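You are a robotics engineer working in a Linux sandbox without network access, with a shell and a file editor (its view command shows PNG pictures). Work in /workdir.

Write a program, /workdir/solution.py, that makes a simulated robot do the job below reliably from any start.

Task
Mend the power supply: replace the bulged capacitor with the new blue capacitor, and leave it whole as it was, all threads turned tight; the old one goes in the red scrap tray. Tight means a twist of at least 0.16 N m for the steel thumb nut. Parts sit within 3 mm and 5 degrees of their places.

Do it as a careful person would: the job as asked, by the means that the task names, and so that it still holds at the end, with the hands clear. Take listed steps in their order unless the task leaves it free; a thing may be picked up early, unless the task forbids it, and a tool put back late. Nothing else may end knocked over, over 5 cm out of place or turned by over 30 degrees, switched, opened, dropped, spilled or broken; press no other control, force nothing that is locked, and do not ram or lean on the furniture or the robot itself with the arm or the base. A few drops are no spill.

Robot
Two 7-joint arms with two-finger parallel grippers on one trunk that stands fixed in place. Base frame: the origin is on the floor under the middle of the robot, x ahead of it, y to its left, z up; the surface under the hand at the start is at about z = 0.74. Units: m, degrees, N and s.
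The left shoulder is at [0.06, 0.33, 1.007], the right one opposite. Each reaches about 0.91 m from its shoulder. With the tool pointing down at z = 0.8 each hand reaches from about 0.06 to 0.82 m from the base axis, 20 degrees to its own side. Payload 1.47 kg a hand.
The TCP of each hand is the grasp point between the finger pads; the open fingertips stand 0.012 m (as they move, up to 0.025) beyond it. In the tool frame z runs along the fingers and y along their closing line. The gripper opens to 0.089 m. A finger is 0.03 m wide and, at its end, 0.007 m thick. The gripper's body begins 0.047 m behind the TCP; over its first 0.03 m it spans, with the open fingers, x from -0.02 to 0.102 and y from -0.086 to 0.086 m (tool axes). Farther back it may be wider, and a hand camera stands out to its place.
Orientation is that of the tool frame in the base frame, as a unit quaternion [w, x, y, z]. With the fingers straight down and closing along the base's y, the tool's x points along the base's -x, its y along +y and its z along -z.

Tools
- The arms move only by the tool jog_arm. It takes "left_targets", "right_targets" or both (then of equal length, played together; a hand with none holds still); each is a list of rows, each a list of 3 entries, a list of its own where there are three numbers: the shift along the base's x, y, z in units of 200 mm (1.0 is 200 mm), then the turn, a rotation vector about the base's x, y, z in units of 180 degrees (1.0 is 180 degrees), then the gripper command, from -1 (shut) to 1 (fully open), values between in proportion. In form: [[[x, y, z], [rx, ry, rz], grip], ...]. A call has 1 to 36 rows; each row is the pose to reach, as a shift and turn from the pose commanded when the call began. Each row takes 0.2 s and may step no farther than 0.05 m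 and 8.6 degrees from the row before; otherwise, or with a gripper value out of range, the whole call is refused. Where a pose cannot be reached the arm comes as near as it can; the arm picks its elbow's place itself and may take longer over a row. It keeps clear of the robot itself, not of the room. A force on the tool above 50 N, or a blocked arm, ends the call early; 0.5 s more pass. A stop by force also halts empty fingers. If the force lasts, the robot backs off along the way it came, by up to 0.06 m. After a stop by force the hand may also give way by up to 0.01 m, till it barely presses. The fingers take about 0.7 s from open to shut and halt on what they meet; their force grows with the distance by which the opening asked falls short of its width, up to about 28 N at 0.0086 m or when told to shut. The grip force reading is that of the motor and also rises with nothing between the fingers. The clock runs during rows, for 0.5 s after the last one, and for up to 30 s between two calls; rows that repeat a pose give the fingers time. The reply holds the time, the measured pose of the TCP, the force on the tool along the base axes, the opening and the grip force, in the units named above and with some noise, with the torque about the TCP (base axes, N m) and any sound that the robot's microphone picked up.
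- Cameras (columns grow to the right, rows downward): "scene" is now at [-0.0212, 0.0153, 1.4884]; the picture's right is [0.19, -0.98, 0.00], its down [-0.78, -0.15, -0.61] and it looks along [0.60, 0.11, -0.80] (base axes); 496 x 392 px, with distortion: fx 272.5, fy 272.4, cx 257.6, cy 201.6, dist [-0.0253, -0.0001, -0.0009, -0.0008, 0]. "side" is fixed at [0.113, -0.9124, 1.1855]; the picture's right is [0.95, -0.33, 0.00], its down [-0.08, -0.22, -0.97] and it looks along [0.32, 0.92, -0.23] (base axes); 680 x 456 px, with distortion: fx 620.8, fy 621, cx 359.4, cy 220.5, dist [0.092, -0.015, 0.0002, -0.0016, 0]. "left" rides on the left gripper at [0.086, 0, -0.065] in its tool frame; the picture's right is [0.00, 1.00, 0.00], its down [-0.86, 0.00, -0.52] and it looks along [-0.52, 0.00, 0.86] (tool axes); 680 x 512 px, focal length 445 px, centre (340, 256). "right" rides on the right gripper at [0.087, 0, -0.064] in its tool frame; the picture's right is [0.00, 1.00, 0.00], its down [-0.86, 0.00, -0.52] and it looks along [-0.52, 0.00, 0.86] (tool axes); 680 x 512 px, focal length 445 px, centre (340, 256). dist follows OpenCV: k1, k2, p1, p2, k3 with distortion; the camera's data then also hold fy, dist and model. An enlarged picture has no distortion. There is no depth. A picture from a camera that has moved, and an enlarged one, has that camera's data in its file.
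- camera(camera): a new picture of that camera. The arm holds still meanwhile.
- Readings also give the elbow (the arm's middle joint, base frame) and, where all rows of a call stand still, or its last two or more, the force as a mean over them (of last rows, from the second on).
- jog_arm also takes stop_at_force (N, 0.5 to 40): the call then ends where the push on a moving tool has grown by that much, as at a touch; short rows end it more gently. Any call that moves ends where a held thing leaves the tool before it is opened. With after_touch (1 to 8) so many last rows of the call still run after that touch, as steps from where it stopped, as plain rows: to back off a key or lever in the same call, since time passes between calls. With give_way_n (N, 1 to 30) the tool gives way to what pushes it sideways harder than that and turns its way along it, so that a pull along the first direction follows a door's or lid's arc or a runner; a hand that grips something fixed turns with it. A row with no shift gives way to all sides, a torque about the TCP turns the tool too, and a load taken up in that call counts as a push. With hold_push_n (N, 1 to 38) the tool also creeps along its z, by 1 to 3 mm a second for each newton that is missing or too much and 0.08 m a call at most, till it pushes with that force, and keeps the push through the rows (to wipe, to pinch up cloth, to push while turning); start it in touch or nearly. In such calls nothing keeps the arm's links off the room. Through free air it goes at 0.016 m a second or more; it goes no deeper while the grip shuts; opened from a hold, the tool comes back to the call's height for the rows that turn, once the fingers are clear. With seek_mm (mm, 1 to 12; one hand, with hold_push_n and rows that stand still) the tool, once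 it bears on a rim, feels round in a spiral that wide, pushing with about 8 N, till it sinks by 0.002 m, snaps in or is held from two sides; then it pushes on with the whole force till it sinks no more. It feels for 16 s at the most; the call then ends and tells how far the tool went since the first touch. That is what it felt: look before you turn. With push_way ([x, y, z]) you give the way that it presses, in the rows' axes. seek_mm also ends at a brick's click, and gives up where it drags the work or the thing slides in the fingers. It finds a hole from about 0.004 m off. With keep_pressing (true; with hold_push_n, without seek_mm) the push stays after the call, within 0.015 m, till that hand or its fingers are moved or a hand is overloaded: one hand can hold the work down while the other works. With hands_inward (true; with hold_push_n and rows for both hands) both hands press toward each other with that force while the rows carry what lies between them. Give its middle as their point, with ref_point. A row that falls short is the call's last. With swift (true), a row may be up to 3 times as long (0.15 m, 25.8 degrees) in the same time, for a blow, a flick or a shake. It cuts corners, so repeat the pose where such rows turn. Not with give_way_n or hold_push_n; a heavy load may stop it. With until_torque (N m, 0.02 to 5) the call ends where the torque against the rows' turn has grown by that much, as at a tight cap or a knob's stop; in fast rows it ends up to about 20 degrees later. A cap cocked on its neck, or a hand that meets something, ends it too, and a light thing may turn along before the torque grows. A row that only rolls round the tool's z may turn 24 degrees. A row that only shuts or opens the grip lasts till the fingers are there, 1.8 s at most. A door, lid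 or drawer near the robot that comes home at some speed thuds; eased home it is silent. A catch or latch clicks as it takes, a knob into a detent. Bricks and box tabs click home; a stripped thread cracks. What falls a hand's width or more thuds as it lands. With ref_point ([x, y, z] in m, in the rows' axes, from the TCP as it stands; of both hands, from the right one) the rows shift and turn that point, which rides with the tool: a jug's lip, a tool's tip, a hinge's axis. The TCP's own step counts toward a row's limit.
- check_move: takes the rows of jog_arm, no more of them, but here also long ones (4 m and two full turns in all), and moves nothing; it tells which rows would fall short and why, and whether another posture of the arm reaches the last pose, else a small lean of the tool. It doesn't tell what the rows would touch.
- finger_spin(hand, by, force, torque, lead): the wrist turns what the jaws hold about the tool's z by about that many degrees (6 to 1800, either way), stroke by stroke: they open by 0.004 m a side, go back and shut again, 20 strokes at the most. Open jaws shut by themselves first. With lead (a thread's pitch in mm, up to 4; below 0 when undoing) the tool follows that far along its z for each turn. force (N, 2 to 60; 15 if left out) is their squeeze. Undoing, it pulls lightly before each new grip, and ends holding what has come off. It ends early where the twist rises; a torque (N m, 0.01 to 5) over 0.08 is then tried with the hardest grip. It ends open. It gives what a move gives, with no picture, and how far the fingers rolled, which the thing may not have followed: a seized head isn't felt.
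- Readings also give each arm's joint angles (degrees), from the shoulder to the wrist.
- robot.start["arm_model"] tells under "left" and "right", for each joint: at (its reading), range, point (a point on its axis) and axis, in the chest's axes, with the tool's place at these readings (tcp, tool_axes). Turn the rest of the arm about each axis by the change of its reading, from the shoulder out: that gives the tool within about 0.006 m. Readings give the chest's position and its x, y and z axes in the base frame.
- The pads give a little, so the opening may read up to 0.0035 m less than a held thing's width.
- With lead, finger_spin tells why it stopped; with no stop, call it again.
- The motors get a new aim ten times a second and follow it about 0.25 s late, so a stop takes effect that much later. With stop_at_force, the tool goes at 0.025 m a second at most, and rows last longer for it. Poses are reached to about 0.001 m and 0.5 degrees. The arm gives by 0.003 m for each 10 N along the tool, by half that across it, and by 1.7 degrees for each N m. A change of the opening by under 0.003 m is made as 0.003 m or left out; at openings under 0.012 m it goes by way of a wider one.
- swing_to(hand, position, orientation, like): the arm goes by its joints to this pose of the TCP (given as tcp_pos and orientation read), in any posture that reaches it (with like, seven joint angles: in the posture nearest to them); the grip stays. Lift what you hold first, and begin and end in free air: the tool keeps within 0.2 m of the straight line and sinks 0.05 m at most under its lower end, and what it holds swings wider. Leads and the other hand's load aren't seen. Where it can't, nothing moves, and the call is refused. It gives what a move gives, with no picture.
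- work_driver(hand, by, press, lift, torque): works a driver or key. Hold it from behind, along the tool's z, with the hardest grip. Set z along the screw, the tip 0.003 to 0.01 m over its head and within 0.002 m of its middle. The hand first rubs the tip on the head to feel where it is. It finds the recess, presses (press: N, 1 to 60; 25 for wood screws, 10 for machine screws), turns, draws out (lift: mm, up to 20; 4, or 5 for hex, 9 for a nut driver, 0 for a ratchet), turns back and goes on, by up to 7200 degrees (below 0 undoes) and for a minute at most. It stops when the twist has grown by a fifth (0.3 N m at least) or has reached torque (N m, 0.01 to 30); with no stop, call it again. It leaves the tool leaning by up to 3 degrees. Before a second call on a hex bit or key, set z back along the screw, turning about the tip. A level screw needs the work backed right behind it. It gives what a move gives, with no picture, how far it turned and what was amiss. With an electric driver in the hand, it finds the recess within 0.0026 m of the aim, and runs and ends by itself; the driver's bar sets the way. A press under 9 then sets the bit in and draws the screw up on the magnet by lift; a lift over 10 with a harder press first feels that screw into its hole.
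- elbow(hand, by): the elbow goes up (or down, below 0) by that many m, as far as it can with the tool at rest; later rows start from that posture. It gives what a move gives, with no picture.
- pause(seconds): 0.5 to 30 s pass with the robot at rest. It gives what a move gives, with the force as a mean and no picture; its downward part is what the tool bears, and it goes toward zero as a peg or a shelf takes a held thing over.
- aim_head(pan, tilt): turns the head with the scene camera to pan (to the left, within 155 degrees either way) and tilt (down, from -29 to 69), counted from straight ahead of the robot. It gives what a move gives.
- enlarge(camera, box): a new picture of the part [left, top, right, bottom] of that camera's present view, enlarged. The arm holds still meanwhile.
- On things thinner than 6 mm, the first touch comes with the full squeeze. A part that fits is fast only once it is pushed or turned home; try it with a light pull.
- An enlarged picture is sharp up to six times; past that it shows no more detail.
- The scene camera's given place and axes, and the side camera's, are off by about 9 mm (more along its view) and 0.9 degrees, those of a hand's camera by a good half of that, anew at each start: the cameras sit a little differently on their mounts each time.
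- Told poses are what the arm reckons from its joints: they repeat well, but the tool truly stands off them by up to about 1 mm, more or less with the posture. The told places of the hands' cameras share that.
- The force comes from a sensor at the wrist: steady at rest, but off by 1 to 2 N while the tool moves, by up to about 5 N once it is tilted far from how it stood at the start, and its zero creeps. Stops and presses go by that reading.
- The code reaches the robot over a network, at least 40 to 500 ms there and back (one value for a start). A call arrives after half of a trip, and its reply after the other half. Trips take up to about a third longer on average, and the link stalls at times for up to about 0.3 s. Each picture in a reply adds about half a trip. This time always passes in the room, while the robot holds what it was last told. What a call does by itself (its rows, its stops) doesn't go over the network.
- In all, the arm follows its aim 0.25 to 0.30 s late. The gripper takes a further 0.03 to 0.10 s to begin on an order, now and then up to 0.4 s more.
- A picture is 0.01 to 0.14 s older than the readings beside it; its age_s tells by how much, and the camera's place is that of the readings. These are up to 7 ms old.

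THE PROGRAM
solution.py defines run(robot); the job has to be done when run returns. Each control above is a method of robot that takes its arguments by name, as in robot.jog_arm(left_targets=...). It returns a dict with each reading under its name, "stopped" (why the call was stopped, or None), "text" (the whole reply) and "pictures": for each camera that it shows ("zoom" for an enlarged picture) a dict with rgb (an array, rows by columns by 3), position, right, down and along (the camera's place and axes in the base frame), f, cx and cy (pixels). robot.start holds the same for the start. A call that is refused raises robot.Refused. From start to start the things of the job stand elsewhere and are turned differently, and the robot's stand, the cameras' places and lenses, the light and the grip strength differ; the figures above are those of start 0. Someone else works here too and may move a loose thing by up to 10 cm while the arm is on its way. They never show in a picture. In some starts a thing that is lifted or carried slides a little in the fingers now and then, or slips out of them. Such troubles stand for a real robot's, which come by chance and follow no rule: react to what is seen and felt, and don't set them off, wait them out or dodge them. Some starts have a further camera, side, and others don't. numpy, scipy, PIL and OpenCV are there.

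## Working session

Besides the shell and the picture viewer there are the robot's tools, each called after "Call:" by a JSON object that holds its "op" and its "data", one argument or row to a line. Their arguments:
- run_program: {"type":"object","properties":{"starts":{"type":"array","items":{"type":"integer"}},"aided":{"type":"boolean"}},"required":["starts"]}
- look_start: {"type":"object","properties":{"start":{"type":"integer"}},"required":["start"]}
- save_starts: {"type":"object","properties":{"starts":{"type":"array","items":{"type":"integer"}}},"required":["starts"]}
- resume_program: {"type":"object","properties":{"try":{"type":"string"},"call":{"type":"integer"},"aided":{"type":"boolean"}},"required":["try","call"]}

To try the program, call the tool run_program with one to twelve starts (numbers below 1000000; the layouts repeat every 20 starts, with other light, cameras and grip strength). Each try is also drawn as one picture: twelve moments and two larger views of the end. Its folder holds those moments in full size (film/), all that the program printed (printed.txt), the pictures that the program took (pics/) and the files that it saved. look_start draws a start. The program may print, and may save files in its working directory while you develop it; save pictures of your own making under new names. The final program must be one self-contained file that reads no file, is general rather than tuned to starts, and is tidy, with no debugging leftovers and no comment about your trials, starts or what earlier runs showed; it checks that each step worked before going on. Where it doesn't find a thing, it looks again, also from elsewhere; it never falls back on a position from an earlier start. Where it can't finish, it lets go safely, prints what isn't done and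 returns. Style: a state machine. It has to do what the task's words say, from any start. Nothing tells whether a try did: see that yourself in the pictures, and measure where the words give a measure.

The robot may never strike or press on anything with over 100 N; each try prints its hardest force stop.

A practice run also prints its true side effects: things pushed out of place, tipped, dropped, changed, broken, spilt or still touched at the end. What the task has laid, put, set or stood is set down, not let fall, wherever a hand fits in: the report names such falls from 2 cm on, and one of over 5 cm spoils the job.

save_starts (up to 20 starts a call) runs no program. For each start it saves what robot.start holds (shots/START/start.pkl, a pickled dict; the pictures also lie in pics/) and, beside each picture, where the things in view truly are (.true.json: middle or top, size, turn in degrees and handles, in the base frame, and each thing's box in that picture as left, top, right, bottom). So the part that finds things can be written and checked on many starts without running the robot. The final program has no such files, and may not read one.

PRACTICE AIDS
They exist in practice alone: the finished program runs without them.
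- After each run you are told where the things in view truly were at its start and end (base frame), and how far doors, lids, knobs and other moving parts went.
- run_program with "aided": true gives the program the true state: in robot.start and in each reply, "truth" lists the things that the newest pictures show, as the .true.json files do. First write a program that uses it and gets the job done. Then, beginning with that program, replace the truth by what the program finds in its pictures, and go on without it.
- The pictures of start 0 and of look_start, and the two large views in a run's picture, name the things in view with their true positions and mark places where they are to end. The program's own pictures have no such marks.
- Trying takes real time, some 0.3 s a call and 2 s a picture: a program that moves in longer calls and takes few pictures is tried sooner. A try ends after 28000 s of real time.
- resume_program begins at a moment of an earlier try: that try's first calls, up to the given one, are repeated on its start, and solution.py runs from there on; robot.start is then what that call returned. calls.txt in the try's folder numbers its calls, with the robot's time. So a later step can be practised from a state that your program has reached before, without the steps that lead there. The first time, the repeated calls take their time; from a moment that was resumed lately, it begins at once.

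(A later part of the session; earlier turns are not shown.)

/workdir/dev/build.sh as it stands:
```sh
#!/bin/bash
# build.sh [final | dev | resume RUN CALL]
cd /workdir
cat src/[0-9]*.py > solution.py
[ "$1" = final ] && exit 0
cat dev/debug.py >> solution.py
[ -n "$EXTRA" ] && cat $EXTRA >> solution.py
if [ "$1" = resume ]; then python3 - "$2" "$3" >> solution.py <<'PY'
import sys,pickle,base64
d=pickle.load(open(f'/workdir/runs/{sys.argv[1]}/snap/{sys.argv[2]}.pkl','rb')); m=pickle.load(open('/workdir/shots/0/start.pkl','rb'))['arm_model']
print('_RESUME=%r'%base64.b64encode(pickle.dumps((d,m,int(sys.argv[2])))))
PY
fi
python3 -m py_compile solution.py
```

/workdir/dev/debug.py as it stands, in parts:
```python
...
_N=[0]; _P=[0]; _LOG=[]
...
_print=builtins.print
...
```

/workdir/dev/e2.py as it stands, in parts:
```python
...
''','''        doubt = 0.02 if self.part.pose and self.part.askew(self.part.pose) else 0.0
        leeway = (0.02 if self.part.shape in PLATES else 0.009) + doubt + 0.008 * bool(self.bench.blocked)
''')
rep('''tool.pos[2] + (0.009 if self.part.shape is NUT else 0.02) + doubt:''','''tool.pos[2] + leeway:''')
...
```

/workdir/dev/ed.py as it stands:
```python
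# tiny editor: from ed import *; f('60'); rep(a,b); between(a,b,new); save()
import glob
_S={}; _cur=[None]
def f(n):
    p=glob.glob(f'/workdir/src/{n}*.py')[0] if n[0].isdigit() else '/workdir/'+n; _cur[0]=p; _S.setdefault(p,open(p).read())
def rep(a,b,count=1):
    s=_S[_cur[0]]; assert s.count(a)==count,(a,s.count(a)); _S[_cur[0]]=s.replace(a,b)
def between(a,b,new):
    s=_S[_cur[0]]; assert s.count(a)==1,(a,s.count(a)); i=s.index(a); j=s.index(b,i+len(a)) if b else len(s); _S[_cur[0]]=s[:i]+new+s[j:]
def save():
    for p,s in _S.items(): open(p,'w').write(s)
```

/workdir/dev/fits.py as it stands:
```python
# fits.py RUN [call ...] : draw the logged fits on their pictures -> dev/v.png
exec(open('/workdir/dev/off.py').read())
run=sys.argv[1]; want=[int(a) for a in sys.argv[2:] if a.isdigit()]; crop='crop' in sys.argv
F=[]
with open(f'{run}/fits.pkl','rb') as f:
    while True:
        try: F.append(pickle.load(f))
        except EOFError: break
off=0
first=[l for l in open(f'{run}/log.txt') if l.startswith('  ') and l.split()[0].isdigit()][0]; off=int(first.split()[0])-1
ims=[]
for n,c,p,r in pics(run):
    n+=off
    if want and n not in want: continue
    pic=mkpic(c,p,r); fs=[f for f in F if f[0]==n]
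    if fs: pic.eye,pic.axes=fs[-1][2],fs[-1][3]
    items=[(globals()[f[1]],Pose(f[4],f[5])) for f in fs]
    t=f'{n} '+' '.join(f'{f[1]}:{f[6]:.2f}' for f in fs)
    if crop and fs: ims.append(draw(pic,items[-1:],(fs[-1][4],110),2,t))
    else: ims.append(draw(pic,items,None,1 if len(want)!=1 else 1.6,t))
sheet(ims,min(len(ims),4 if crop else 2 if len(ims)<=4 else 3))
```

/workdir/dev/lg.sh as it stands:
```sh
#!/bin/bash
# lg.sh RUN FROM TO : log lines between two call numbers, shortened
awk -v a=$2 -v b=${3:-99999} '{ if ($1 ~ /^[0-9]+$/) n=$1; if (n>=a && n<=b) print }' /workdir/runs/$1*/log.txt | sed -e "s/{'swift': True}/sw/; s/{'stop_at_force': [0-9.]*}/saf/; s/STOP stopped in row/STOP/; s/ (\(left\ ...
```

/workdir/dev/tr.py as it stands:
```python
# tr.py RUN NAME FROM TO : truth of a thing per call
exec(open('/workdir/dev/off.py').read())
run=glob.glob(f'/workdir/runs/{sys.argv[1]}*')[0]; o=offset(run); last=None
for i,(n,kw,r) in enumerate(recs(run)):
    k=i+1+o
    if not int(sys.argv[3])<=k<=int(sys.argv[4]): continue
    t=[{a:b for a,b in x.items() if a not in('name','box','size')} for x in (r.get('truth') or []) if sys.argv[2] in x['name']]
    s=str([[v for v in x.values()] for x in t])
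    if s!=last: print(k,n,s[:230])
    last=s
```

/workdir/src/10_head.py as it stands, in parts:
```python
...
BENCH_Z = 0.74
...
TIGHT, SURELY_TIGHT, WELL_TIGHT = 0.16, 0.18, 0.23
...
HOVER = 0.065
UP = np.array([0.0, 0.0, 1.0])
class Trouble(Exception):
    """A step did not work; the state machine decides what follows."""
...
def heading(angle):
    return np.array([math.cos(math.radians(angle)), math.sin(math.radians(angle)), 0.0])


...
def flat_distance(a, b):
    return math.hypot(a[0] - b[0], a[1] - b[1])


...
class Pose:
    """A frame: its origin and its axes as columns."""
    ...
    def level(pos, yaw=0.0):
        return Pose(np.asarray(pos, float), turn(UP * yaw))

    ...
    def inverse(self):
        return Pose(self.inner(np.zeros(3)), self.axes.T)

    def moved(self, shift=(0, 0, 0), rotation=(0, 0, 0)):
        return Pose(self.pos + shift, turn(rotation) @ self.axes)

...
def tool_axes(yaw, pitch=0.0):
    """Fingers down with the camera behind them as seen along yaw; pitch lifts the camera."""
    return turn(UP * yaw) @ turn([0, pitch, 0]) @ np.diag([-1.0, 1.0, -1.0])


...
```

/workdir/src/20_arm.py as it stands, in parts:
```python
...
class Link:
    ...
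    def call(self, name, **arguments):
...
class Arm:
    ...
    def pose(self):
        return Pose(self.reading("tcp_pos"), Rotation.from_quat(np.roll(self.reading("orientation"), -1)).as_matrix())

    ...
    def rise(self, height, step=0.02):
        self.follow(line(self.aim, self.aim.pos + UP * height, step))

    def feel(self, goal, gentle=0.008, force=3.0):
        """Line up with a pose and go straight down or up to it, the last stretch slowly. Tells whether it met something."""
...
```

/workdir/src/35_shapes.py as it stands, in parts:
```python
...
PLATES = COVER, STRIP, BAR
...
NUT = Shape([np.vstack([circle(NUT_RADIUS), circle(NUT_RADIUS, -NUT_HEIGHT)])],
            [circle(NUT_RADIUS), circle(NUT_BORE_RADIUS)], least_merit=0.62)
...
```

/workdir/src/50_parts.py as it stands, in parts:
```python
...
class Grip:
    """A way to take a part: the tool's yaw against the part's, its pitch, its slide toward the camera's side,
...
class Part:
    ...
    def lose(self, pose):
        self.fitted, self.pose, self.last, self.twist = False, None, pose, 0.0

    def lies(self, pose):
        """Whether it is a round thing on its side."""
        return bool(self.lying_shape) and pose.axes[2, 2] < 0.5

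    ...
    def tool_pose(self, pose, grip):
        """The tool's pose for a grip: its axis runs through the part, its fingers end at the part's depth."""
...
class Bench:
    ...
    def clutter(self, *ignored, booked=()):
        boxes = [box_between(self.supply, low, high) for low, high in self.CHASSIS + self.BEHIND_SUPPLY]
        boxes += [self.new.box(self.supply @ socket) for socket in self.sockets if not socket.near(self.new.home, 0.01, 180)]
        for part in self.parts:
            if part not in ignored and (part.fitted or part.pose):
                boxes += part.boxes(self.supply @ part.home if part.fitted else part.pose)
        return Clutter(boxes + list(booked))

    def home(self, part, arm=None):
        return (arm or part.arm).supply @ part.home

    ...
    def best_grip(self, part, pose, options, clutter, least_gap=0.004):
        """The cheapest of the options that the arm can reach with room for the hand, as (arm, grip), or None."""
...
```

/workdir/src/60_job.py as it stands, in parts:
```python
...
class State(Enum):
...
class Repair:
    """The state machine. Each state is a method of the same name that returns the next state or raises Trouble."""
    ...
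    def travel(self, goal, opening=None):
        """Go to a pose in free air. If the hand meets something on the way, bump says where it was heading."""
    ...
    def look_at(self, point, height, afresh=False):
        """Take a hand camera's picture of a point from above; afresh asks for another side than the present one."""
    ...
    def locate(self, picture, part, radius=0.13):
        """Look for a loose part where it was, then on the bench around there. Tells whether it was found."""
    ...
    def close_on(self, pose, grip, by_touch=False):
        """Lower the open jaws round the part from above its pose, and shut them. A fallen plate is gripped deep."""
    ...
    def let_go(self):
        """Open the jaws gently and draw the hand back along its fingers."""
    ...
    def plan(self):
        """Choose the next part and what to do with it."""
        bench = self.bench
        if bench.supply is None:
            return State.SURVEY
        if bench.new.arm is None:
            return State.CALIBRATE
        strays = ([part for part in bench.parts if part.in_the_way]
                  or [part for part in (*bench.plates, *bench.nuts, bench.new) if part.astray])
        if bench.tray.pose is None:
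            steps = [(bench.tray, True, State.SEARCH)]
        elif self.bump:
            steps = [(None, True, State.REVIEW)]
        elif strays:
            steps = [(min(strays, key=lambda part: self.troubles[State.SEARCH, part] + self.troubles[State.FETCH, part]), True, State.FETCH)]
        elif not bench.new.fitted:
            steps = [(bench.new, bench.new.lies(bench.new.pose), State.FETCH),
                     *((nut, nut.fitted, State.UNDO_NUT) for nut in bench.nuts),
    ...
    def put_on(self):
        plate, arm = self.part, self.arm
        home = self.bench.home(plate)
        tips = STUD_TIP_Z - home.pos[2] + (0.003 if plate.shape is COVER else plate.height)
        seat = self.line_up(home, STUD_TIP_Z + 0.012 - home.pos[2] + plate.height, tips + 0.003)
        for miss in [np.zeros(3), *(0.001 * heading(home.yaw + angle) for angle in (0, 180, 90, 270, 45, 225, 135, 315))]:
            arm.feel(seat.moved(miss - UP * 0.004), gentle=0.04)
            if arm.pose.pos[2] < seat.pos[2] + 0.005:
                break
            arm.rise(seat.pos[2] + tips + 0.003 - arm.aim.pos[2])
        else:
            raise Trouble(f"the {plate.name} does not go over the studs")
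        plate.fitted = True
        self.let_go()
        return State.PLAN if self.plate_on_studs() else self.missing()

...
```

```bash
cd /workdir && W=200 dev/lg.sh 034_start16 74 130 | cut -c1-170 | sed 's/ Tz=[^ ]*//; s/ J7.*STOP/ STOP/' | grep -v "fit [CSBT]" | grep -v "fit.* no " | grep -v "fit.*CAP"; python3 dev/tr.py 034_start16 "nut" 74 130 | cut -c1-170 | awk 'NR%3==1'
```

```text
 74 t=206.3 l n=17 d=[0.1 0.1 2.7] r=260.0 p=[0.5442 0.098 0.886 ] y=-75.0 l=[ 0.4 -0.2] F=[1.6, 3.5, -0.5] w=0.0232 g=28.2 J7=121 
 75 t=208.8 l n=8 d=[0. 0. 8.] r=0.0 saf p=[0.5435 0.0964 0.8944] y=-75.5 l=[ 0.2 -0.1] F=[-0.1, 0.5, -0.2] w=0.0232 g=27.7 J7=121 
== park left thumb nut (call 75, t=209)
 76 t=211.8 l n=36 d=[-113.2 -25.2 -78.5] r=179.2 {'swift': False} p=[0.4987 0.0859 0.8955] y=-76.0 l=[ 0.2 -0.1] F=[-0.3, 0.5, 0.1] w=0.0 g=22.4 STOP 7
PRINT park: the load left the left hand
== recover left thumb nut (call 76, t=212)
 77 t=213.2 l n=1 d=[0. 0. 0.] r=0.0 p=[0.4986 0.0859 0.8955] y=-76.0 l=[ 0.2 -0.1] F=[-0.2, 0.4, 0.4] w=0.0061 g=0.1 J7=127 
 78 t=214.5 l n=1 d=[0. 0. 0.] r=0.0 p=[0.4986 0.0858 0.8955] y=-76.0 l=[ 0.2 -0.1] F=[-0.1, 0.6, 0.4] w=0.0141 g=0.0 J7=127 
 79 t=216.5 l n=5 d=[-0.1 -0.1 65. ] r=0.0 p=[0.499 0.0859 0.9605] y=-76.0 l=[ 0.3 -0.2] F=[0.0, 0.5, 0.1] w=0.0141 g=0.0 J7=130 
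== search left thumb nut (call 79, t=216)
 80 t=217.9 l n=2 d=[-10. 34.6 49.5] r=2.0 sw p=[0.489 0.1207 1.0096] y=-74.3 l=[-0.1 0.1] F=[-0.1, 0.1, 0.3] w=0.0887 g=0.0 J7=132 
 81 camera 'left'
 82 t=220.8 l n=6 d=[ 44.4 -24.8 0.2] r=89.9 sw p=[0.5338 0.0956 1.0097] y=-164.3 l=[0.2 0.1] F=[-0.2, 0.4, -0.1] w=0.0887 g=0.1 J7=38 
 83 camera 'left'
 fit LYING_NUT pic83 r=0.09 [0.6216 0.0644 0.8718] d=[-13.5 -25.3 0. ] yaw=-89.94 sup=0.88 seen=0.52 tint=1.00 OK 0.9s
== review (call 83, t=221)
 84 t=245.7 l n=2 d=[-67.4 -18.1 0.1] r=5.8 sw p=[0.4653 0.0779 1.01 ] y=-169.7 l=[-0.1 -0.2] F=[0.1, 0.6, 0.2] w=0.0887 g=0.1 J7=42 
 85 camera 'left'
 86 t=248.6 l n=6 d=[-28.9 -41.8 0. ] r=90.1 sw p=[0.4373 0.0357 1.0103] y=100.0 l=[-0.2 -0. ] F=[0.0, 0.6, 0.1] w=0.0887 g=0.0 J7=-42 
 87 camera 'left'
== fetch left thumb nut (call 87, t=249)
 88 t=251.9 l n=6 d=[191.5 28.6 -59.4] r=10.0 sw p=[0.6284 0.0646 0.9497] y=90.2 l=[-0. 0.2] F=[-0.1, 0.5, 0.0] w=0.0276 g=0.1 J7=-71 
 89 camera 'left'
== search left thumb nut (call 89, t=252)
 90 t=256.9 l n=2 d=[-13.4 -35.5 59.5] r=10.4 sw p=[0.6143 0.0293 1.0099] y=79.9 l=[0.2 0.1] F=[0.0, 0.3, 0.2] w=0.0887 g=0.0 J7=-76 
 91 camera 'left'
 92 t=260.9 l n=12 d=[13.1 70.8 0. ] r=180.0 sw p=[0.6275 0.099 1.0099] y=-100.3 l=[-0. -0.2] F=[0.0, 0.1, 0.3] w=0.0887 g=0.3 J7=87 
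 93 camera 'left'
 fit LYING_NUT pic91 r=0.18 [0.4339 0.051 0.7518] d=[-187.7 -13.4 0. ] yaw=-143.40 sup=0.73 seen=1.00 tint=1.00 OK 1.9s
 fit LYING_NUT pic91 r=0.07 [ 0.6416 -0.0556 0.8618] d=[4.2 9.7 0. ] yaw=94.76 sup=0.81 seen=0.50 tint=1.00 OK 0.8s
 fit LYING_NUT pic93 r=0.18 [0.6668 0.019 0.7518] d=[ 45.2 -45.4 0. ] yaw=90.77 sup=0.72 seen=1.00 tint=1.00 OK 1.9s
 fit LYING_NUT pic93 r=0.19 [ 0.5619 -0.1267 0.8028] d=[ -26.8 -141.3 0. ] yaw=-97.80 sup=0.73 seen=1.00 tint=1.00 OK 1.8s
 fit LYING_NUT pic93 r=0.14 [ 0.5437 -0.0694 0.8628] d=[ -0.5 -83.9 0. ] yaw=-17.95 sup=0.71 seen=1.00 tint=1.00 OK 2.4s
== fetch left thumb nut (call 93, t=261)
 94 t=290.3 l n=12 d=[-298. 340.4 66.9] r=57.5 sw p=[0.3303 0.44 1.0766] y=-157.7 l=[-0.1 -0.2] F=[-0.2, 0.2, 0.2] w=0.0887 g=0.0 J7=42 
 95 elbow {'hand': 'left', 'by': 0.2}
 96 t=297.0 r n=13 d=[ 297.7 383. -136.1] r=26.9 sw p=[ 0.6278 -0.057 0.9412] y=-175.2 l=[-0.3 -0.1] F=[0.3, -0.4, 0.2] w=0.0372 g=0.1 J7=22 
 97 camera 'right'
== search left thumb nut (call 97, t=297)
 98 t=303.8 r n=7 d=[ 20.3 -34.2 69.3] r=84.5 sw p=[ 0.6481 -0.0917 1.0097] y=100.4 l=[0.1 0.1] F=[-0.2, -0.7, 0.5] w=0.0887 g=0.2 J7=98 
 99 camera 'right'
 100 t=309.1 r n=14 d=[-29.7 63. 0.1] r=210.0 sw p=[ 0.6187 -0.0286 1.0101] y=-49.7 l=[ 0.2 -0.2] F=[-0.1, -0.6, 0.3] w=0.0887 g=0.0 J7=-95 
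 101 camera 'right'
 fit LYING_NUT pic101 r=0.09 [0.6331 0.0496 0.8718] d=[ -2. -40. 0.] yaw=-0.13 sup=0.81 seen=1.00 tint=1.00 OK 0.9s
== fetch left thumb nut (call 101, t=309)
 102 t=340.5 r n=13 d=[-288.5 -411.8 66.9] r=152.4 sw p=[ 0.33 -0.4399 1.0769] y=157.9 l=[ 0.1 -0. ] F=[0.2, -0.4, 0.8] w=0.0887 g=0.1 J7=-0 
 103 t=344.9 l n=13 d=[ 296.2 -383.3 -126.2] r=22.3 sw p=[0.6261 0.0575 0.9521] y=179.9 l=[ 0.2 -0. ] F=[0.2, 0.2, 0.4] w=0.0276 g=0.0 J7=33 
 104 camera 'left'
 fit LYING_NUT pic104 r=0.02 [0.6413 0.0502 0.8718] d=[8.2 0.6 0. ] yaw=-0.86 sup=0.79 seen=1.00 tint=1.00 OK 0.1s
 105 t=348.8 l n=2 d=[8.9 0.5 3.3] r=20.0 sw p=[0.6358 0.0571 0.9549] y=179.0 l=[ -0.2 -20.2] F=[0.1, 0.1, 0.0] w=0.0276 g=0.0 J7=41 
 106 camera 'left'
 107 t=355.5 l n=12 d=[ -1.4 -0.8 -69.8] r=1.5 saf p=[0.634 0.0556 0.8884] y=177.4 l=[ -0.7 -20. ] F=[-0.1, -0.1, 0.9] w=0.0276 g=0.1 STOP 11
 108 t=356.6 l n=1 d=[0. 0. 0.7] r=0.0 p=[0.6337 0.0558 0.8892] y=177.4 l=[ -0.7 -20. ] F=[-0.1, -0.3, 0.3] w=0.0276 g=0.1 J7=44 
 109 t=358.0 l n=1 d=[0. 0. 0.] r=0.0 p=[0.6338 0.0558 0.8893] y=177.4 l=[ -0.7 -20. ] F=[-0.3, 0.0, 0.3] w=0.0 g=22.7 J7=44 
PRINT fetch: the left jaws stand at 0 mm, not at 14
== recover left thumb nut (call 109, t=358)
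 110 t=359.4 l n=1 d=[0. 0. 0.] r=0.0 p=[0.6338 0.0558 0.8893] y=177.4 l=[ -0.7 -20. ] F=[-0.2, -0.3, 0.3] w=0.012 g=0.0 J7=44 
 111 t=361.0 l n=3 d=[ 0. 0. 40.] r=0.0 p=[0.6338 0.0558 0.9297] y=177.4 l=[ -0.8 -20.2] F=[-0.1, -0.1, 0.0] w=0.012 g=0.2 J7=41 
== fetch left thumb nut (call 111, t=361)
 112 t=362.8 l n=1 d=[-7. 1. 24.9] r=0.3 sw p=[0.6267 0.0569 0.9542] y=177.8 l=[ -1.1 -19.9] F=[-0.4, 0.1, 0.5] w=0.0279 g=0.1 J7=40 
 113 camera 'left'
== search left thumb nut (call 113, t=363)
 114 t=368.4 l n=6 d=[19.9 27.8 55.7] r=83.5 sw p=[0.6461 0.0843 1.0089] y=-100.7 l=[ 0.2 -0. ] F=[-0.1, 0.2, 0.2] w=0.0887 g=0.1 J7=105 
 115 camera 'left'
 116 t=372.8 l n=14 d=[-30.2 -62.5 0.2] r=210.0 sw p=[0.6167 0.0224 1.0099] y=49.2 l=[ 0.2 -0.2] F=[0.4, 0.5, 0.3] w=0.0887 g=0.1 J7=-89 
 117 camera 'left'
 fit LYING_NUT pic115 r=0.19 [ 0.5579 -0.1262 0.8028] d=[ -30.9 -140.8 0. ] yaw=-107.98 sup=0.71 seen=1.00 tint=1.00 OK 1.9s
 fit LYING_NUT pic115 r=0.07 [ 0.6496 -0.036 0.8618] d=[12.2 29.4 0. ] yaw=90.15 sup=0.71 seen=1.00 tint=1.00 OK 0.9s
== fetch left thumb nut (call 117, t=373)
 118 t=404.2 l n=13 d=[-286.5 417.9 66.9] r=153.0 sw p=[0.3297 0.4407 1.0766] y=-157.9 l=[-0.2 0.1] F=[-0.2, 0.6, 0.2] w=0.0887 g=0.0 J7=-13 
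 119 t=408.2 r n=11 d=[ 232.5 304.9 -195.2] r=94.2 sw p=[ 0.562 -0.136 0.8826] y=-108.0 l=[ 0. -0.] F=[0.0, -0.3, 0.5] w=0.0276 g=0.0 J7=-46 
 120 camera 'right'
== search left thumb nut (call 120, t=408)
 121 t=414.6 r n=5 d=[ 0.4 44.7 128.1] r=10.2 sw p=[ 0.5625 -0.0903 1.0096] y=-97.5 l=[0.2 0.3] F=[0.3, -0.5, 0.3] w=0.0883 g=0.1 J7=-53 
 122 camera 'right'
 123 t=417.5 r n=6 d=[ 30.9 -40.6 0.1] r=90.0 sw p=[ 0.5939 -0.1311 1.0093] y=172.1 l=[ 0.1 -0. ] F=[0.6, -0.5, 0.3] w=0.0883 g=0.0 J7=30 
 124 camera 'right'
 fit LYING_NUT pic122 r=0.08 [ 0.5619 -0.161 0.7698] d=[11. 28.9 0. ] yaw=89.23 sup=0.71 seen=1.00 tint=1.00 OK 0.9s
== fetch left thumb nut (call 124, t=418)
 125 t=445.1 r n=8 d=[ -38.7 -29.8 -161.2] r=83.0 sw p=[ 0.5546 -0.1614 0.8481] y=89.4 l=[ 0.2 -0. ] F=[0.7, -0.4, 0.2] w=0.0279 g=0.1 J7=109 
 126 camera 'right'
== search left thumb nut (call 126, t=445)
 127 t=450.8 r n=5 d=[ 9.3 -35.9 161.4] r=4.3 sw p=[ 0.564 -0.197 1.0091] y=93.6 l=[-0.1 -0.1] F=[0.3, -0.6, 0.2] w=0.0887 g=0.1 J7=101 
 128 camera 'right'
 129 t=453.6 r n=6 d=[33.7 38.2 0.2] r=90.0 sw p=[ 0.5978 -0.1584 1.0096] y=-176.1 l=[-0.3 0.1] F=[0.1, -0.7, 0.2] w=0.0887 g=0.0 J7=15 
 130 camera 'right'
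74 jog_arm [[[0.545, 0.097, 0.866], 93.0, 0, [0.859, 0.873]], [[0.545, -0.067, 0.858], -90.0, 0, [0.851, 0.865]]]
77 jog_arm [[[0.436, 0.029, 0.751], 46.0, 50, [0.735, 0.767]], [[0.545, -0.067, 0.858], -90.0, 0, [0.851, 0.865]]]
```

```bash
cd /workdir && W=200 dev/lg.sh 034_start16 130 175 | cut -c1-150 | sed 's/ Tz=[^ ]*//; s/ J7.*STOP/ STOP/' | grep -v "fit [CSBT]" | grep -v "fit.* no " | grep -v "fit.*CAP"; python3 dev/tr.py 034_start16 "nut" 76 180 | cut -c1-130 | awk 'NR%2==1' | head -20; python3 dev/fits.py runs/034_start16 81 83 91 104
```

```text
 130 camera 'right'
 131 t=465.4 r n=6 d=[-17.8 33.6 0.1] r=89.3 sw p=[ 0.5797 -0.1252 1.01 ] y=-87.0 l=[-0.1 -0.1] F=[0.0, -0.5, 0.4] w=0.0887 g=0.0 J7=-68 
 132 camera 'right'
 133 t=468.3 r n=6 d=[ 37.9 -34.1 0. ] r=90.0 sw p=[ 0.6177 -0.159 1.0099] y=-177.0 l=[0.1 0.1] F=[0.5, -0.6, 0.3] w=0.0887 g=0.0 J7=15 
 134 camera 'right'
 135 t=479.6 r n=6 d=[ 33.3 118. 0. ] r=94.2 sw p=[ 0.6511 -0.0413 1.0097] y=88.5 l=[-0.2 0. ] F=[0.4, -0.5, 0.1] w=0.0887 g=0.0 J7=116 
 136 camera 'right'
 137 t=484.7 r n=16 d=[-30. 54.7 0.1] r=240.0 sw p=[0.6208 0.0136 1.0104] y=-31.1 l=[0.3 0. ] F=[-0.1, -0.8, 0.7] w=0.0887 g=0.0 J7=-110 
 138 camera 'right'
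 139 t=513.6 r n=14 d=[-291.2 -453.6 66.8] r=170.9 sw p=[ 0.3299 -0.4402 1.0769] y=157.7 l=[0.2 0.2] F=[0.2, -0.4, 0.7] w=0.0887 g=0.0 J7=-5 
 140 t=517.6 l n=13 d=[ 170. -468. -66.8] r=61.3 sw p=[ 0.5003 -0.0277 1.0099] y=141.0 l=[-0.1 -0.1] F=[-0.9, 0.7, 0.8] w=0.0887 g=0.0 J7=17 
 141 elbow {'hand': 'left', 'by': 0.2}
 142 camera 'left'
 143 t=523.5 l n=13 d=[-170.1 467.8 66.9] r=61.3 sw p=[0.3295 0.4408 1.0768] y=-157.7 l=[-0.3 -0.1] F=[-0.5, 1.0, 0.8] w=0.0887 g=0.1 J7=-3 
 144 t=527.9 r n=13 d=[163.6 463.8 -66.9] r=75.4 sw p=[0.4933 0.0226 1.0106] y=-126.7 l=[-0.1 0.1] F=[0.1, -0.4, 0.9] w=0.0887 g=0.1 J7=-4 
 145 camera 'right'
 fit LYING_NUT pic142 r=0.18 [0.435 0.0526 0.7518] d=[-37. 57.7 0. ] yaw=-121.40 sup=0.77 seen=1.00 tint=1.00 OK 1.7s
 fit LYING_NUT pic142 r=0.19 [0.5718 0.1227 0.8028] d=[-17. 108.1 0. ] yaw=-89.64 sup=0.73 seen=1.00 tint=1.00 OK 1.6s
== undo_nut right thumb nut (call 145, t=528)
 146 t=550.2 r n=4 d=[ 51.9 -89.2 -97.1] r=24.7 sw p=[ 0.545 -0.0654 0.9134] y=-151.3 l=[-0.1 -0.1] F=[0.2, -0.4, 0.4] w=0.0355 g=0.1 J7=11 
 147 camera 'right'
 fit NUT pic147 r=0.01 [ 0.5459 -0.0656 0.8658] d=[0.6 0.2 0.8] yaw=-89.82 sup=0.83 seen=1.00 tint=1.00 OK 0.1s
 148 t=553.6 r n=9 d=[ 0.1 -0.1 0. ] r=130.0 sw p=[ 0.5459 -0.0658 0.9131] y=78.2 l=[0.1 0.1] F=[0.0, -0.8, -0.1] w=0.0355 g=0.1 J7=135 
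 149 t=557.3 r n=10 d=[ -0.1 -0. -35.1] r=0.1 saf p=[ 0.5459 -0.066 0.8776] y=78.6 l=[-0.1 0.1] F=[0.1, -0.4, 0.7] w=0.0355 g=0.1 J7=136 
 150 t=561.9 r n=17 d=[-0.2 -0.1 2.7] r=260.0 p=[ 0.5446 -0.0657 0.8781] y=-21.3 l=[ 0. -0.] F=[-2.2, 0.5, -5.7] w=0.0232 g=27.8 J7=-105 
 151 t=567.1 r n=16 d=[ 0.1 0.1 -1.9] r=260.0 sw p=[ 0.5459 -0.0657 0.8789] y=78.6 l=[ 0.2 -0. ] F=[0.0, -0.4, -0.3] w=0.0352 g=0.1 J7=136 
 152 t=571.6 r n=17 d=[-0.1 -0.1 2.7] r=260.0 p=[ 0.5447 -0.0659 0.8791] y=-21.4 l=[-0.1 0. ] F=[-2.1, -0.2, -6.1] w=0.0239 g=28.3 J7=-106 
 153 t=576.8 r n=16 d=[-0. 0.1 -2. ] r=260.0 sw p=[ 0.5452 -0.0652 0.8801] y=78.6 l=[ 0.1 -0.1] F=[0.6, -0.2, 0.7] w=0.0355 g=0.0 J7=135 
 154 t=581.6 r n=17 d=[ 0.2 -0.1 2.7] r=260.0 p=[ 0.5448 -0.0657 0.8806] y=-21.4 l=[-0.2 0.2] F=[-3.3, 0.0, -3.2] w=0.0236 g=27.9 J7=-106 
 155 t=586.5 r n=16 d=[-0.1 -0. -2.1] r=260.0 sw p=[ 0.5459 -0.0656 0.8802] y=78.6 l=[0. 0.2] F=[0.1, 0.1, 0.3] w=0.0355 g=0.0 J7=135 
 156 t=591.1 r n=17 d=[-0.1 -0.2 2.7] r=260.0 p=[ 0.5446 -0.066 0.8806] y=-21.1 l=[0. 0.2] F=[-2.4, 0.3, -3.4] w=0.0236 g=28.0 J7=-107 
 157 t=595.9 r n=16 d=[-0. 0.1 -2. ] r=260.0 sw p=[ 0.5455 -0.0662 0.8811] y=78.4 l=[-0.2 0.1] F=[0.3, -0.6, 0.2] w=0.0352 g=0.2 J7=135 
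 158 t=600.5 r n=17 d=[-0.1 0.1 2.7] r=260.0 p=[ 0.5442 -0.0658 0.8814] y=-21.1 l=[ 0. -0.] F=[-2.6, -0.3, -3.3] w=0.0239 g=28.3 J7=-108 
 159 t=605.2 r n=15 d=[ 0.1 0. -2. ] r=260.0 sw p=[ 0.5458 -0.0658 0.8818] y=78.6 l=[ 0. -0.] F=[0.1, -0.9, 0.4] w=0.0355 g=0.1 J7=135 
 160 t=609.8 r n=17 d=[-0.1 -0.1 2.7] r=260.0 p=[ 0.5443 -0.0659 0.8822] y=-21.3 l=[-0.1 0. ] F=[-2.0, 0.0, -3.9] w=0.0236 g=27.7 J7=-108 
 161 t=615.0 r n=16 d=[ 0. 0.1 -2. ] r=260.0 sw p=[ 0.5455 -0.0659 0.8824] y=78.6 l=[0. 0.2] F=[0.7, -0.7, 0.3] w=0.0352 g=0.1 J7=134 
 162 t=619.8 r n=17 d=[-0. -0. 2.7] r=260.0 p=[ 0.5446 -0.0659 0.8829] y=-21.1 l=[-0.1 0.1] F=[-2.2, 0.2, -2.9] w=0.0236 g=28.0 J7=-109 
 163 t=624.5 r n=16 d=[ 0. 0. -2.] r=260.0 sw p=[ 0.5453 -0.0659 0.8834] y=78.3 l=[-0.2 0. ] F=[0.6, -0.5, 0.3] w=0.0355 g=0.1 J7=134 
 164 t=629.4 r n=17 d=[-0. 0. 2.7] r=260.0 p=[ 0.544 -0.0658 0.8837] y=-21.3 l=[0. 0.1] F=[-2.4, -0.6, -3.4] w=0.0239 g=28.1 J7=-109 
 165 t=634.1 r n=15 d=[ 0. -0. -2.1] r=260.0 sw p=[ 0.5453 -0.0656 0.8835] y=78.6 l=[ 0.2 -0. ] F=[0.2, -0.5, 0.4] w=0.0355 g=0.0 J7=134 
 166 t=638.7 r n=17 d=[ 0.1 -0. 2.7] r=260.0 p=[ 0.5452 -0.0654 0.8864] y=-21.6 l=[-0.1 -0.1] F=[-0.3, -0.4, -0.1] w=0.0236 g=27.5 J7=-109 
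 167 t=641.5 r n=8 d=[0. 0. 8.] r=0.0 saf p=[ 0.5449 -0.0657 0.8944] y=-21.6 l=[-0.1 -0.1] F=[0.1, -0.4, -0.1] w=0.0236 g=27.7 J7=-110 
== park right thumb nut (call 167, t=642)
 168 t=649.8 r n=22 d=[ 85.7 -174.7 -102.4] r=38.4 {'swift': False} p=[ 0.6305 -0.2403 0.7911] y=-59.6 l=[-0. 0.2] F=[0.2, -0.3, 0.0] w=0.0236
 169 elbow {'hand': 'right', 'by': 0.2}
 170 t=656.0 r n=21 d=[ 0.1 -0. -32.8] r=0.1 saf p=[ 0.6313 -0.2405 0.7664] y=-59.6 l=[-0.1 0.1] F=[0.0, -0.4, 1.2] w=0.0236 g=28.4 J7=-97 STO
 171 t=657.4 r n=1 d=[0. 0. 0.] r=0.0 p=[ 0.6313 -0.2405 0.7664] y=-59.6 l=[-0.1 0.1] F=[0.2, -0.1, 0.7] w=0.0293 g=0.0 J7=-97 
 172 t=658.8 r n=1 d=[0. 0. 0.] r=0.0 p=[ 0.6313 -0.2406 0.7664] y=-59.6 l=[-0.1 0.1] F=[0.0, -0.2, 0.7] w=0.0372 g=0.1 J7=-97 
 173 t=660.7 r n=5 d=[ 0. 0.1 65. ] r=0.0 p=[ 0.6305 -0.2402 0.8317] y=-59.6 l=[-0.1 0.1] F=[-0.3, -0.5, 0.5] w=0.0372 g=0.1 J7=-99 
== lift_off cover (call 173, t=661)
 174 t=663.9 r n=11 d=[-300.9 -199.7 245.3] r=142.6 sw p=[ 0.3297 -0.4398 1.0766] y=157.4 l=[ 0.2 -0. ] F=[-0.2, -0.5, 0.2] w=0.0372 g=0.0 J7=
 175 t=668.4 l n=13 d=[ 214.4 -437.7 -161.2] r=112.1 sw p=[0.5437 0.0024 0.915 ] y=90.1 l=[ 0.2 -0.1] F=[-0.2, 0.0, 0.4] w=0.0695 g=0.0 J7=-4
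76 jog_arm [[[0.418, 0.049, 0.755], 136.0, 103, [0.736, 0.773]], [[0.545, -0.067, 0.858], -90.0, 0, [0.851, 0.865]]]
150 jog_arm [[[0.436, 0.029, 0.751], 46.0, 50, [0.735, 0.767]], [[0.545, -0.067, 0.859], 170.0, 0, [0.852, 0.866]]]
154 jog_arm [[[0.436, 0.029, 0.751], 46.0, 50, [0.735, 0.767]], [[0.545, -0.067, 0.86], -31.0, 0, [0.853, 0.867]]]
158 jog_arm [[[0.436, 0.029, 0.751], 46.0, 50, [0.735, 0.767]], [[0.545, -0.067, 0.862], 130.0, 0, [0.855, 0.869]]]
162 jog_arm [[[0.436, 0.029, 0.751], 46.0, 50, [0.735, 0.767]], [[0.545, -0.067, 0.863], -71.0, 0, [0.856, 0.87]]]
166 jog_arm [[[0.436, 0.029, 0.751], 46.0, 50, [0.735, 0.767]], [[0.546, -0.066, 0.867], 89.0, 0, [0.86, 0.874]]]
168 jog_arm [[[0.436, 0.029, 0.751], 46.0, 50, [0.735, 0.767]], [[0.63, -0.241, 0.771], 51.0, 0, [0.764, 0.779]]]
170 jog_arm [[[0.436, 0.029, 0.751], 46.0, 50, [0.735, 0.767]], [[0.631, -0.241, 0.747], 51.0, 0, [0.74, 0.754]]]
```

View /workdir/dev/v.png

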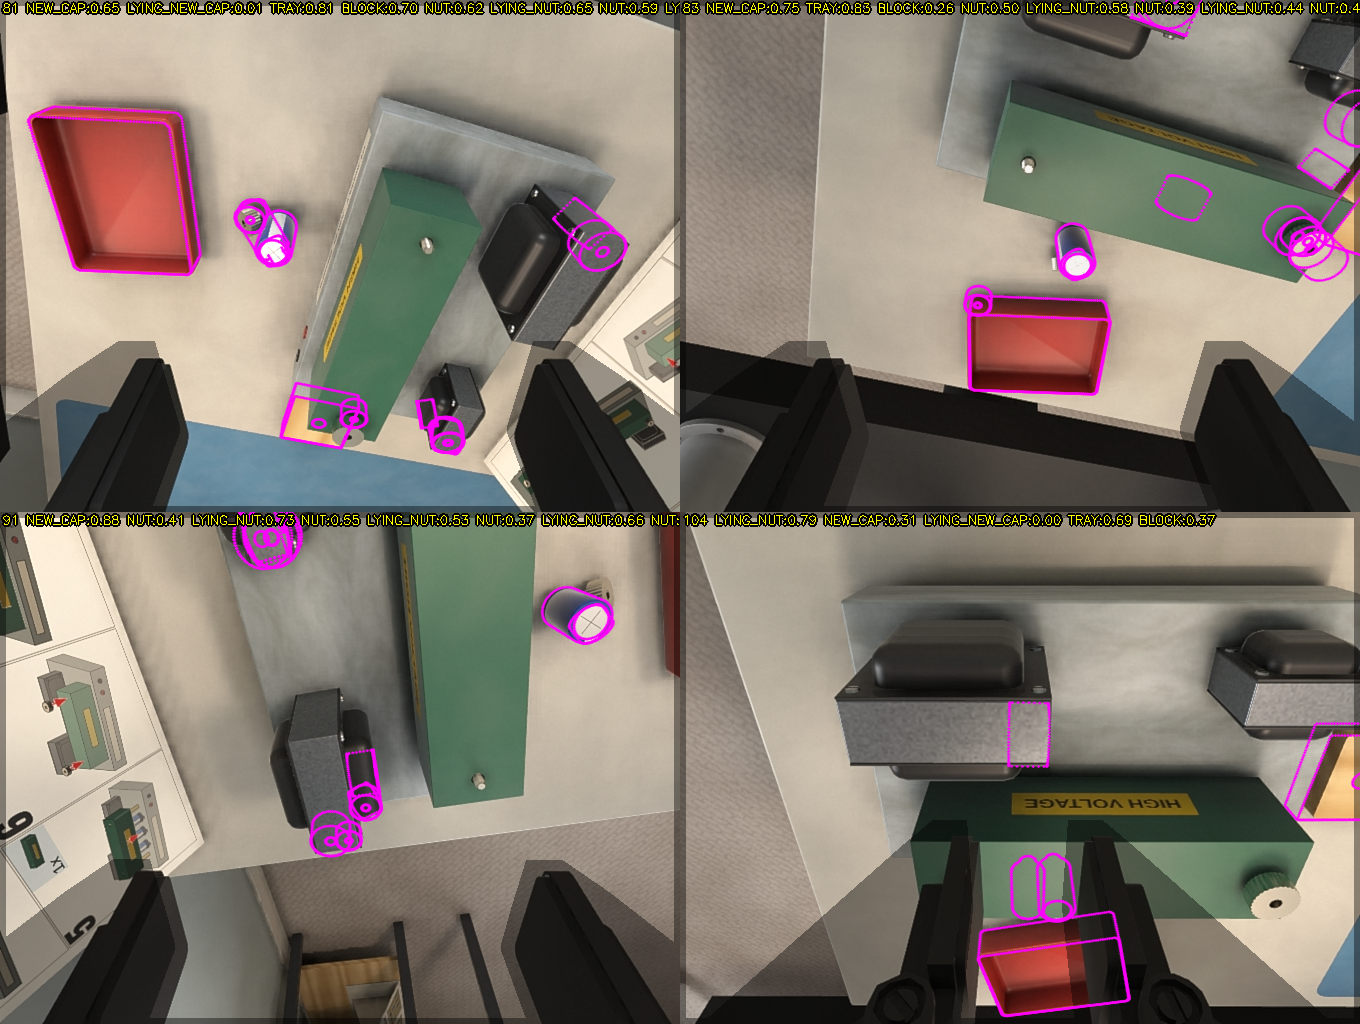

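```bash
cd /workdir && grep -n "^==\|PRINT" runs/034_start16/log.txt | sed -n '22,80p' | cut -d: -f2- | tr '\n' ';' | sed 's/== //g'; echo; python3 dev/tr.py 034_start16 "nut" 180 387 | cut -c1-130 | awk 'NR%9==1' | head -20; for r in runs/0[23]*_start*; do grep -H "load left" $r/log.txt 2>/dev/null | head -3| while read l; do n=$(grep -n -F "${l#*:}" $r/log.txt | head -1 | cut -d: -f1); echo "$r $(head -$n $r/log.txt | grep '^==' | tail -1)"; done; done | grep -v "^runs/02[3-9]\|^runs/03[01]" | sort -u
```

```text
fetch left thumb nut (call 117, t=373);search left thumb nut (call 120, t=408);fetch left thumb nut (call 124, t=418);search left thumb nut (call 126, t=445);undo_nut right thumb nut (call 145, t=528);park right thumb nut (call 167, t=642);lift_off cover (call 173, t=661);park cover (call 179, t=679);lift_off insulating strip (call 184, t=694);park insulating strip (call 189, t=708);lift_off clamp bar (call 194, t=722);park clamp bar (call 199, t=737);find_old bulged capacitor (call 204, t=753);unplug bulged capacitor (call 206, t=757);scrap_old bulged capacitor (call 210, t=770);check_tray bulged capacitor (call 217, t=784);fetch new capacitor (call 219, t=786);plug_in new capacitor (call 224, t=798);fetch clamp bar (call 241, t=827);put_on clamp bar (call 247, t=841);fetch insulating strip (call 257, t=864);put_on insulating strip (call 263, t=879);fetch cover (call 273, t=899);put_on cover (call 278, t=913);fetch right thumb nut (call 288, t=937);start_nut right thumb nut (call 294, t=953);tighten right thumb nut (call 303, t=978);fetch left thumb nut (call 332, t=1066);start_nut left thumb nut (call 340, t=1086);tighten left thumb nut (call 351, t=1114);inspect  (call 383, t=1207);check_tray  (call 383, t=1207);PRINT The supply is mended: left thumb nut 0.34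 N m, right thumb nut 0.27 N m;
180 jog_arm [[[0.436, 0.029, 0.751], 46.0, 50, [0.735, 0.767]], [[0.631, -0.241, 0.747], 51.0, 0, [0.74, 0.754]]]
300 jog_arm [[[0.444, 0.032, 0.747], 38.0, 0, [0.74, 0.754]], [[0.545, -0.066, 0.87], -92.0, 1, [0.863, 0.878]]]
316 jog_arm [[[0.444, 0.032, 0.747], 38.0, 0, [0.74, 0.754]], [[0.545, -0.067, 0.859], -112.0, 0, [0.852, 0.866]]]
326 jog_arm [[[0.444, 0.032, 0.747], 38.0, 0, [0.74, 0.754]], [[0.545, -0.067, 0.858], -126.0, 0, [0.851, 0.865]]]
347 jog_arm [[[0.545, 0.097, 0.864], -57.0, 0, [0.857, 0.871]], [[0.545, -0.067, 0.858], -129.0, 0, [0.851, 0.865]]]
363 jog_arm [[[0.545, 0.097, 0.859], -80.0, 0, [0.852, 0.866]], [[0.545, -0.067, 0.858], -129.0, 0, [0.851, 0.865]]]
373 jog_arm [[[0.545, 0.097, 0.858], -83.0, 0, [0.851, 0.865]], [[0.545, -0.067, 0.858], -129.0, 0, [0.851, 0.865]]]
runs/021_start0 == start_nut left thumb nut (call 256, t=611)
runs/021_start5 == fetch insulating strip (call 221, t=518)
runs/021_start5 == park insulating strip (call 116, t=313)
runs/021_start6 == scrap_old bulged capacitor (call 134, t=360)
runs/022_start2 == park insulating strip (call 168, t=513)
runs/032_start10 == fetch insulating strip (call 248, t=614)
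runs/032_start10 == park new capacitor (call 50, t=101)
runs/032_start10 == put_on cover (call 286, t=688)
runs/032_start12 == park insulating strip (call 307, t=729)
runs/032_start6 == park right thumb nut (call 96, t=283)
runs/032_start9 == start_nut right thumb nut (call 239, t=586)
runs/033_start9 == put_on clamp bar (call 214, t=549)
runs/034_start16 == park left thumb nut (call 75, t=209)
runs/034_start17 == put_on insulating strip (call 214, t=522)
runs/034_start18 == fetch insulating strip (call 251, t=637)
runs/034_start18 == lift_off cover (call 115, t=328)
runs/034_start18 == put_on insulating strip (call 215, t=529)
runs/034_start19 == fetch cover (call 303, t=671)
runs/034_start6 == fetch insulating strip (call 185, t=467)
```

```bash
cd /workdir && cat > dev/e3.py <<'EOF'
from ed import *
f('60')
rep('''        leeway = (0.02 if self.part.shape in PLATES else 0.009) + doubt + 0.008 * bool(self.bench.blocked)
''','''        leeway = (0.02 if self.part.shape in PLATES else min(self.part.depth - 0.003, 0.013)) + doubt + 0.008 * bool(self.bench.blocked)
''')
rep('''        for miss in [np.zeros(3), *(0.001 * heading(home.yaw + angle) for angle in (0, 180, 90, 270, 45, 225, 135, 315))]:
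''','''        for miss in [radius * heading(home.yaw + angle) for radius, step in ((0.0, 360), (0.001, 60), (0.002, 30))
                     for angle in range(30, 390, step)]:
''')
rep('''            raise Trouble(f"the {plate.name} does not go over the studs")
        plate.fitted = True
''','''            raise Trouble(f"the {plate.name} does not go over the studs")
        plate.fitted, arm.supply = True, arm.supply.moved(miss)
''')
rep('''                  or [part for part in (*bench.plates, *bench.nuts, bench.new) if part.astray])''',
'''                  or [part for part in (*bench.plates, *bench.nuts, bench.new)
                      if part.astray and not (part.shape is NUT and self.troubles[State.SEARCH, part])])''')
save()
EOF
PYTHONPATH=dev python3 dev/e3.py; cat dev/stress.sh; ls runs/034_start15/snap | sort -n | tr '\n' ' '; grep "^==" runs/034_start15/log.txt | tail -14
cat > dev/x_flip.py <<'EOF'

# test: lay a parked nut on its side, let the program stand it up; repeat until it is upside down, then go on
_plan0=Repair.plan; _S={'n':0}
def _tilt(J,nut):
    t=[x for x in J.link.call('camera',camera=J.arm.side).get('truth',[]) if 'nut' in x['name']]
    t=min(t,key=lambda x:flat_distance(x['centre'],nut.pose.pos)) if t else None
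    _print(_N[0],'NUT',t and (t['centre'],t['yaw'],t['tilt']),nut.pose.pos); return t and t['tilt']
def _plan(J):
    s=_plan0(J); nut=J.part; B=J.bench
    if s is State.FETCH and nut in B.nuts and nut.pose and not nut.lies(nut.pose) and not _S.get('done'):
        J.locate(J.look_at(nut.pose.pos,BENCH_Z+.1),nut)
        if _tilt(J,nut)>150 or _S['n']>=4: _S['done']=True; return s
        _S['n']+=1; arm=J.arm
        opts=[(0,arm,Grip(y,45)) for y in range(0,360,10)]
        arm,grip=B.best_grip(nut,nut.pose,opts,B.clutter(nut))
        J.travel(nut.tool_pose(nut.pose,grip).moved(UP*HOVER),.037); J.close_on(nut.pose,grip); arm.rise(.03)
        y=nut.pose.yaw+grip.yaw
        J.travel(Pose(arm.aim.pos,tool_axes(y,-45))); arm.feel(arm.aim.moved(-UP*.05),gentle=.04); p=arm.pose@J.hold.inverse(); J.let_go()
        nut.lose(Pose.level(p.pos)); nut.spot=None
        return State.SEARCH
    if s is State.FETCH and nut in B.nuts and nut.pose and nut.lies(nut.pose): _tilt(J,nut)
    return State.DONE if _S.get('done') and any(n.twist>TIGHT for n in B.nuts) else s
Repair.plan=_plan; Repair.MOST_VISITS=30
EOF
```

```text
#!/bin/bash
# stress.sh RUN CALL "strip=2,bar=2" "('FIND_OLD',)"
cd /workdir; sed "s/__DROP__/$3/; s/__STOP__/$4/" dev/x_drop.py > dev/x_tmp.py; EXTRA=dev/x_tmp.py dev/build.sh resume $1 $2
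30.pkl 45.pkl 74.pkl 105.pkl 116.pkl 126.pkl 136.pkl 151.pkl 176.pkl 192.pkl 208.pkl 223.pkl 272.pkl 311.pkl == fetch clamp bar (call 176, t=475)
== put_on clamp bar (call 182, t=490)
== fetch insulating strip (call 192, t=509)
== put_on insulating strip (call 198, t=522)
== fetch cover (call 208, t=541)
== put_on cover (call 213, t=553)
== fetch right thumb nut (call 223, t=573)
== start_nut right thumb nut (call 229, t=588)
== tighten right thumb nut (call 238, t=609)
== fetch left thumb nut (call 272, t=696)
== start_nut left thumb nut (call 278, t=713)
== tighten left thumb nut (call 287, t=730)
== inspect  (call 311, t=808)
== check_tray  (call 311, t=808)
```

```bash
cd /workdir && EXTRA=dev/x_flip.py dev/build.sh resume 034_start15 223
```

```text
(no output)
```

Call:
{"op": "resume_program", "data": {
  "try": "034_start15",
  "call": 223,
  "aided": true
}}

```text
start 15: the program ran to its end; ended at 746 s after 81 calls; force stops 0; side effects: none; picture: runs/035_start15/film.png
truly, at the start (base frame, m): green capacitor cover middle [0.595, 0.015, 0.821], turned -90.0 degrees; blue capacitor middle [0.689, -0.178, 0.753], turned 42.0 degrees; steel thumb nut middle [0.595, 0.097, 0.858], turned -90.0 degrees; steel thumb nut middle [0.595, -0.067, 0.858], turned -90.0 degrees; red scrap tray top [0.431, 0.029, 0.744], turned -114.0 degrees; red scrap tray middle [0.431, 0.029, 0.754], turned -114.0 degrees; small plywood block middle [0.6, -0.19, 0.749], turned -90.0 degrees; power supply chassis middle [0.64, 0.015, 0.8], turned -90.0 degrees
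truly, at the end (base frame, m): red insulating strip middle [0.595, 0.015, 0.846], turned -90.0 degrees; green capacitor cover middle [0.595, 0.015, 0.821], turned -90.0 degrees; blue capacitor middle [0.595, 0.015, 0.81], turned -90.0 degrees; steel thumb nut middle [0.594, 0.193, 0.747], turned 74.0 degrees; steel thumb nut middle [0.595, -0.067, 0.858], turned 174.0 degrees; bulged capacitor middle [0.431, 0.028, 0.771], turned -100.0 degrees; red scrap tray top [0.431, 0.028, 0.744], turned -114.0 degrees; power supply chassis middle [0.64, 0.015, 0.8], turned -90.0 degrees; small plywood block middle [0.6, -0.19, 0.749], turned -90.0 degrees; red scrap tray middle [0.431, 0.028, 0.754], turned -114.0 degrees; power supply leaflet middle [0.896, -0.078, 0.873], turned -78.0 degrees
227 NUT ([0.52, -0.244, 0.747], 40.0, 0) [ 0.5198 -0.2434  0.754 ]
230 plan: the right jaws stand at 0 mm, not at 24
235 NUT ([0.533, -0.243, 0.747], 85.0, 0) [ 0.5334 -0.2426  0.754 ]
238 plan: the right jaws stand at 0 mm, not at 24
243 NUT ([0.541, -0.242, 0.747], 79.0, 0) [ 0.5413 -0.2411  0.754 ]
246 plan: the right jaws stand at 0 mm, not at 24
251 NUT ([0.549, -0.239, 0.747], 91.0, 0) [ 0.5489 -0.2386  0.754 ]
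254 plan: the right arm was stopped: stopped in row 1 (right hand): the held thing left the tool; the commanded pose is now the measured one
259 NUT ([0.556, -0.238, 0.747], 104.0, 0) [ 0.5564 -0.237   0.754 ]
```

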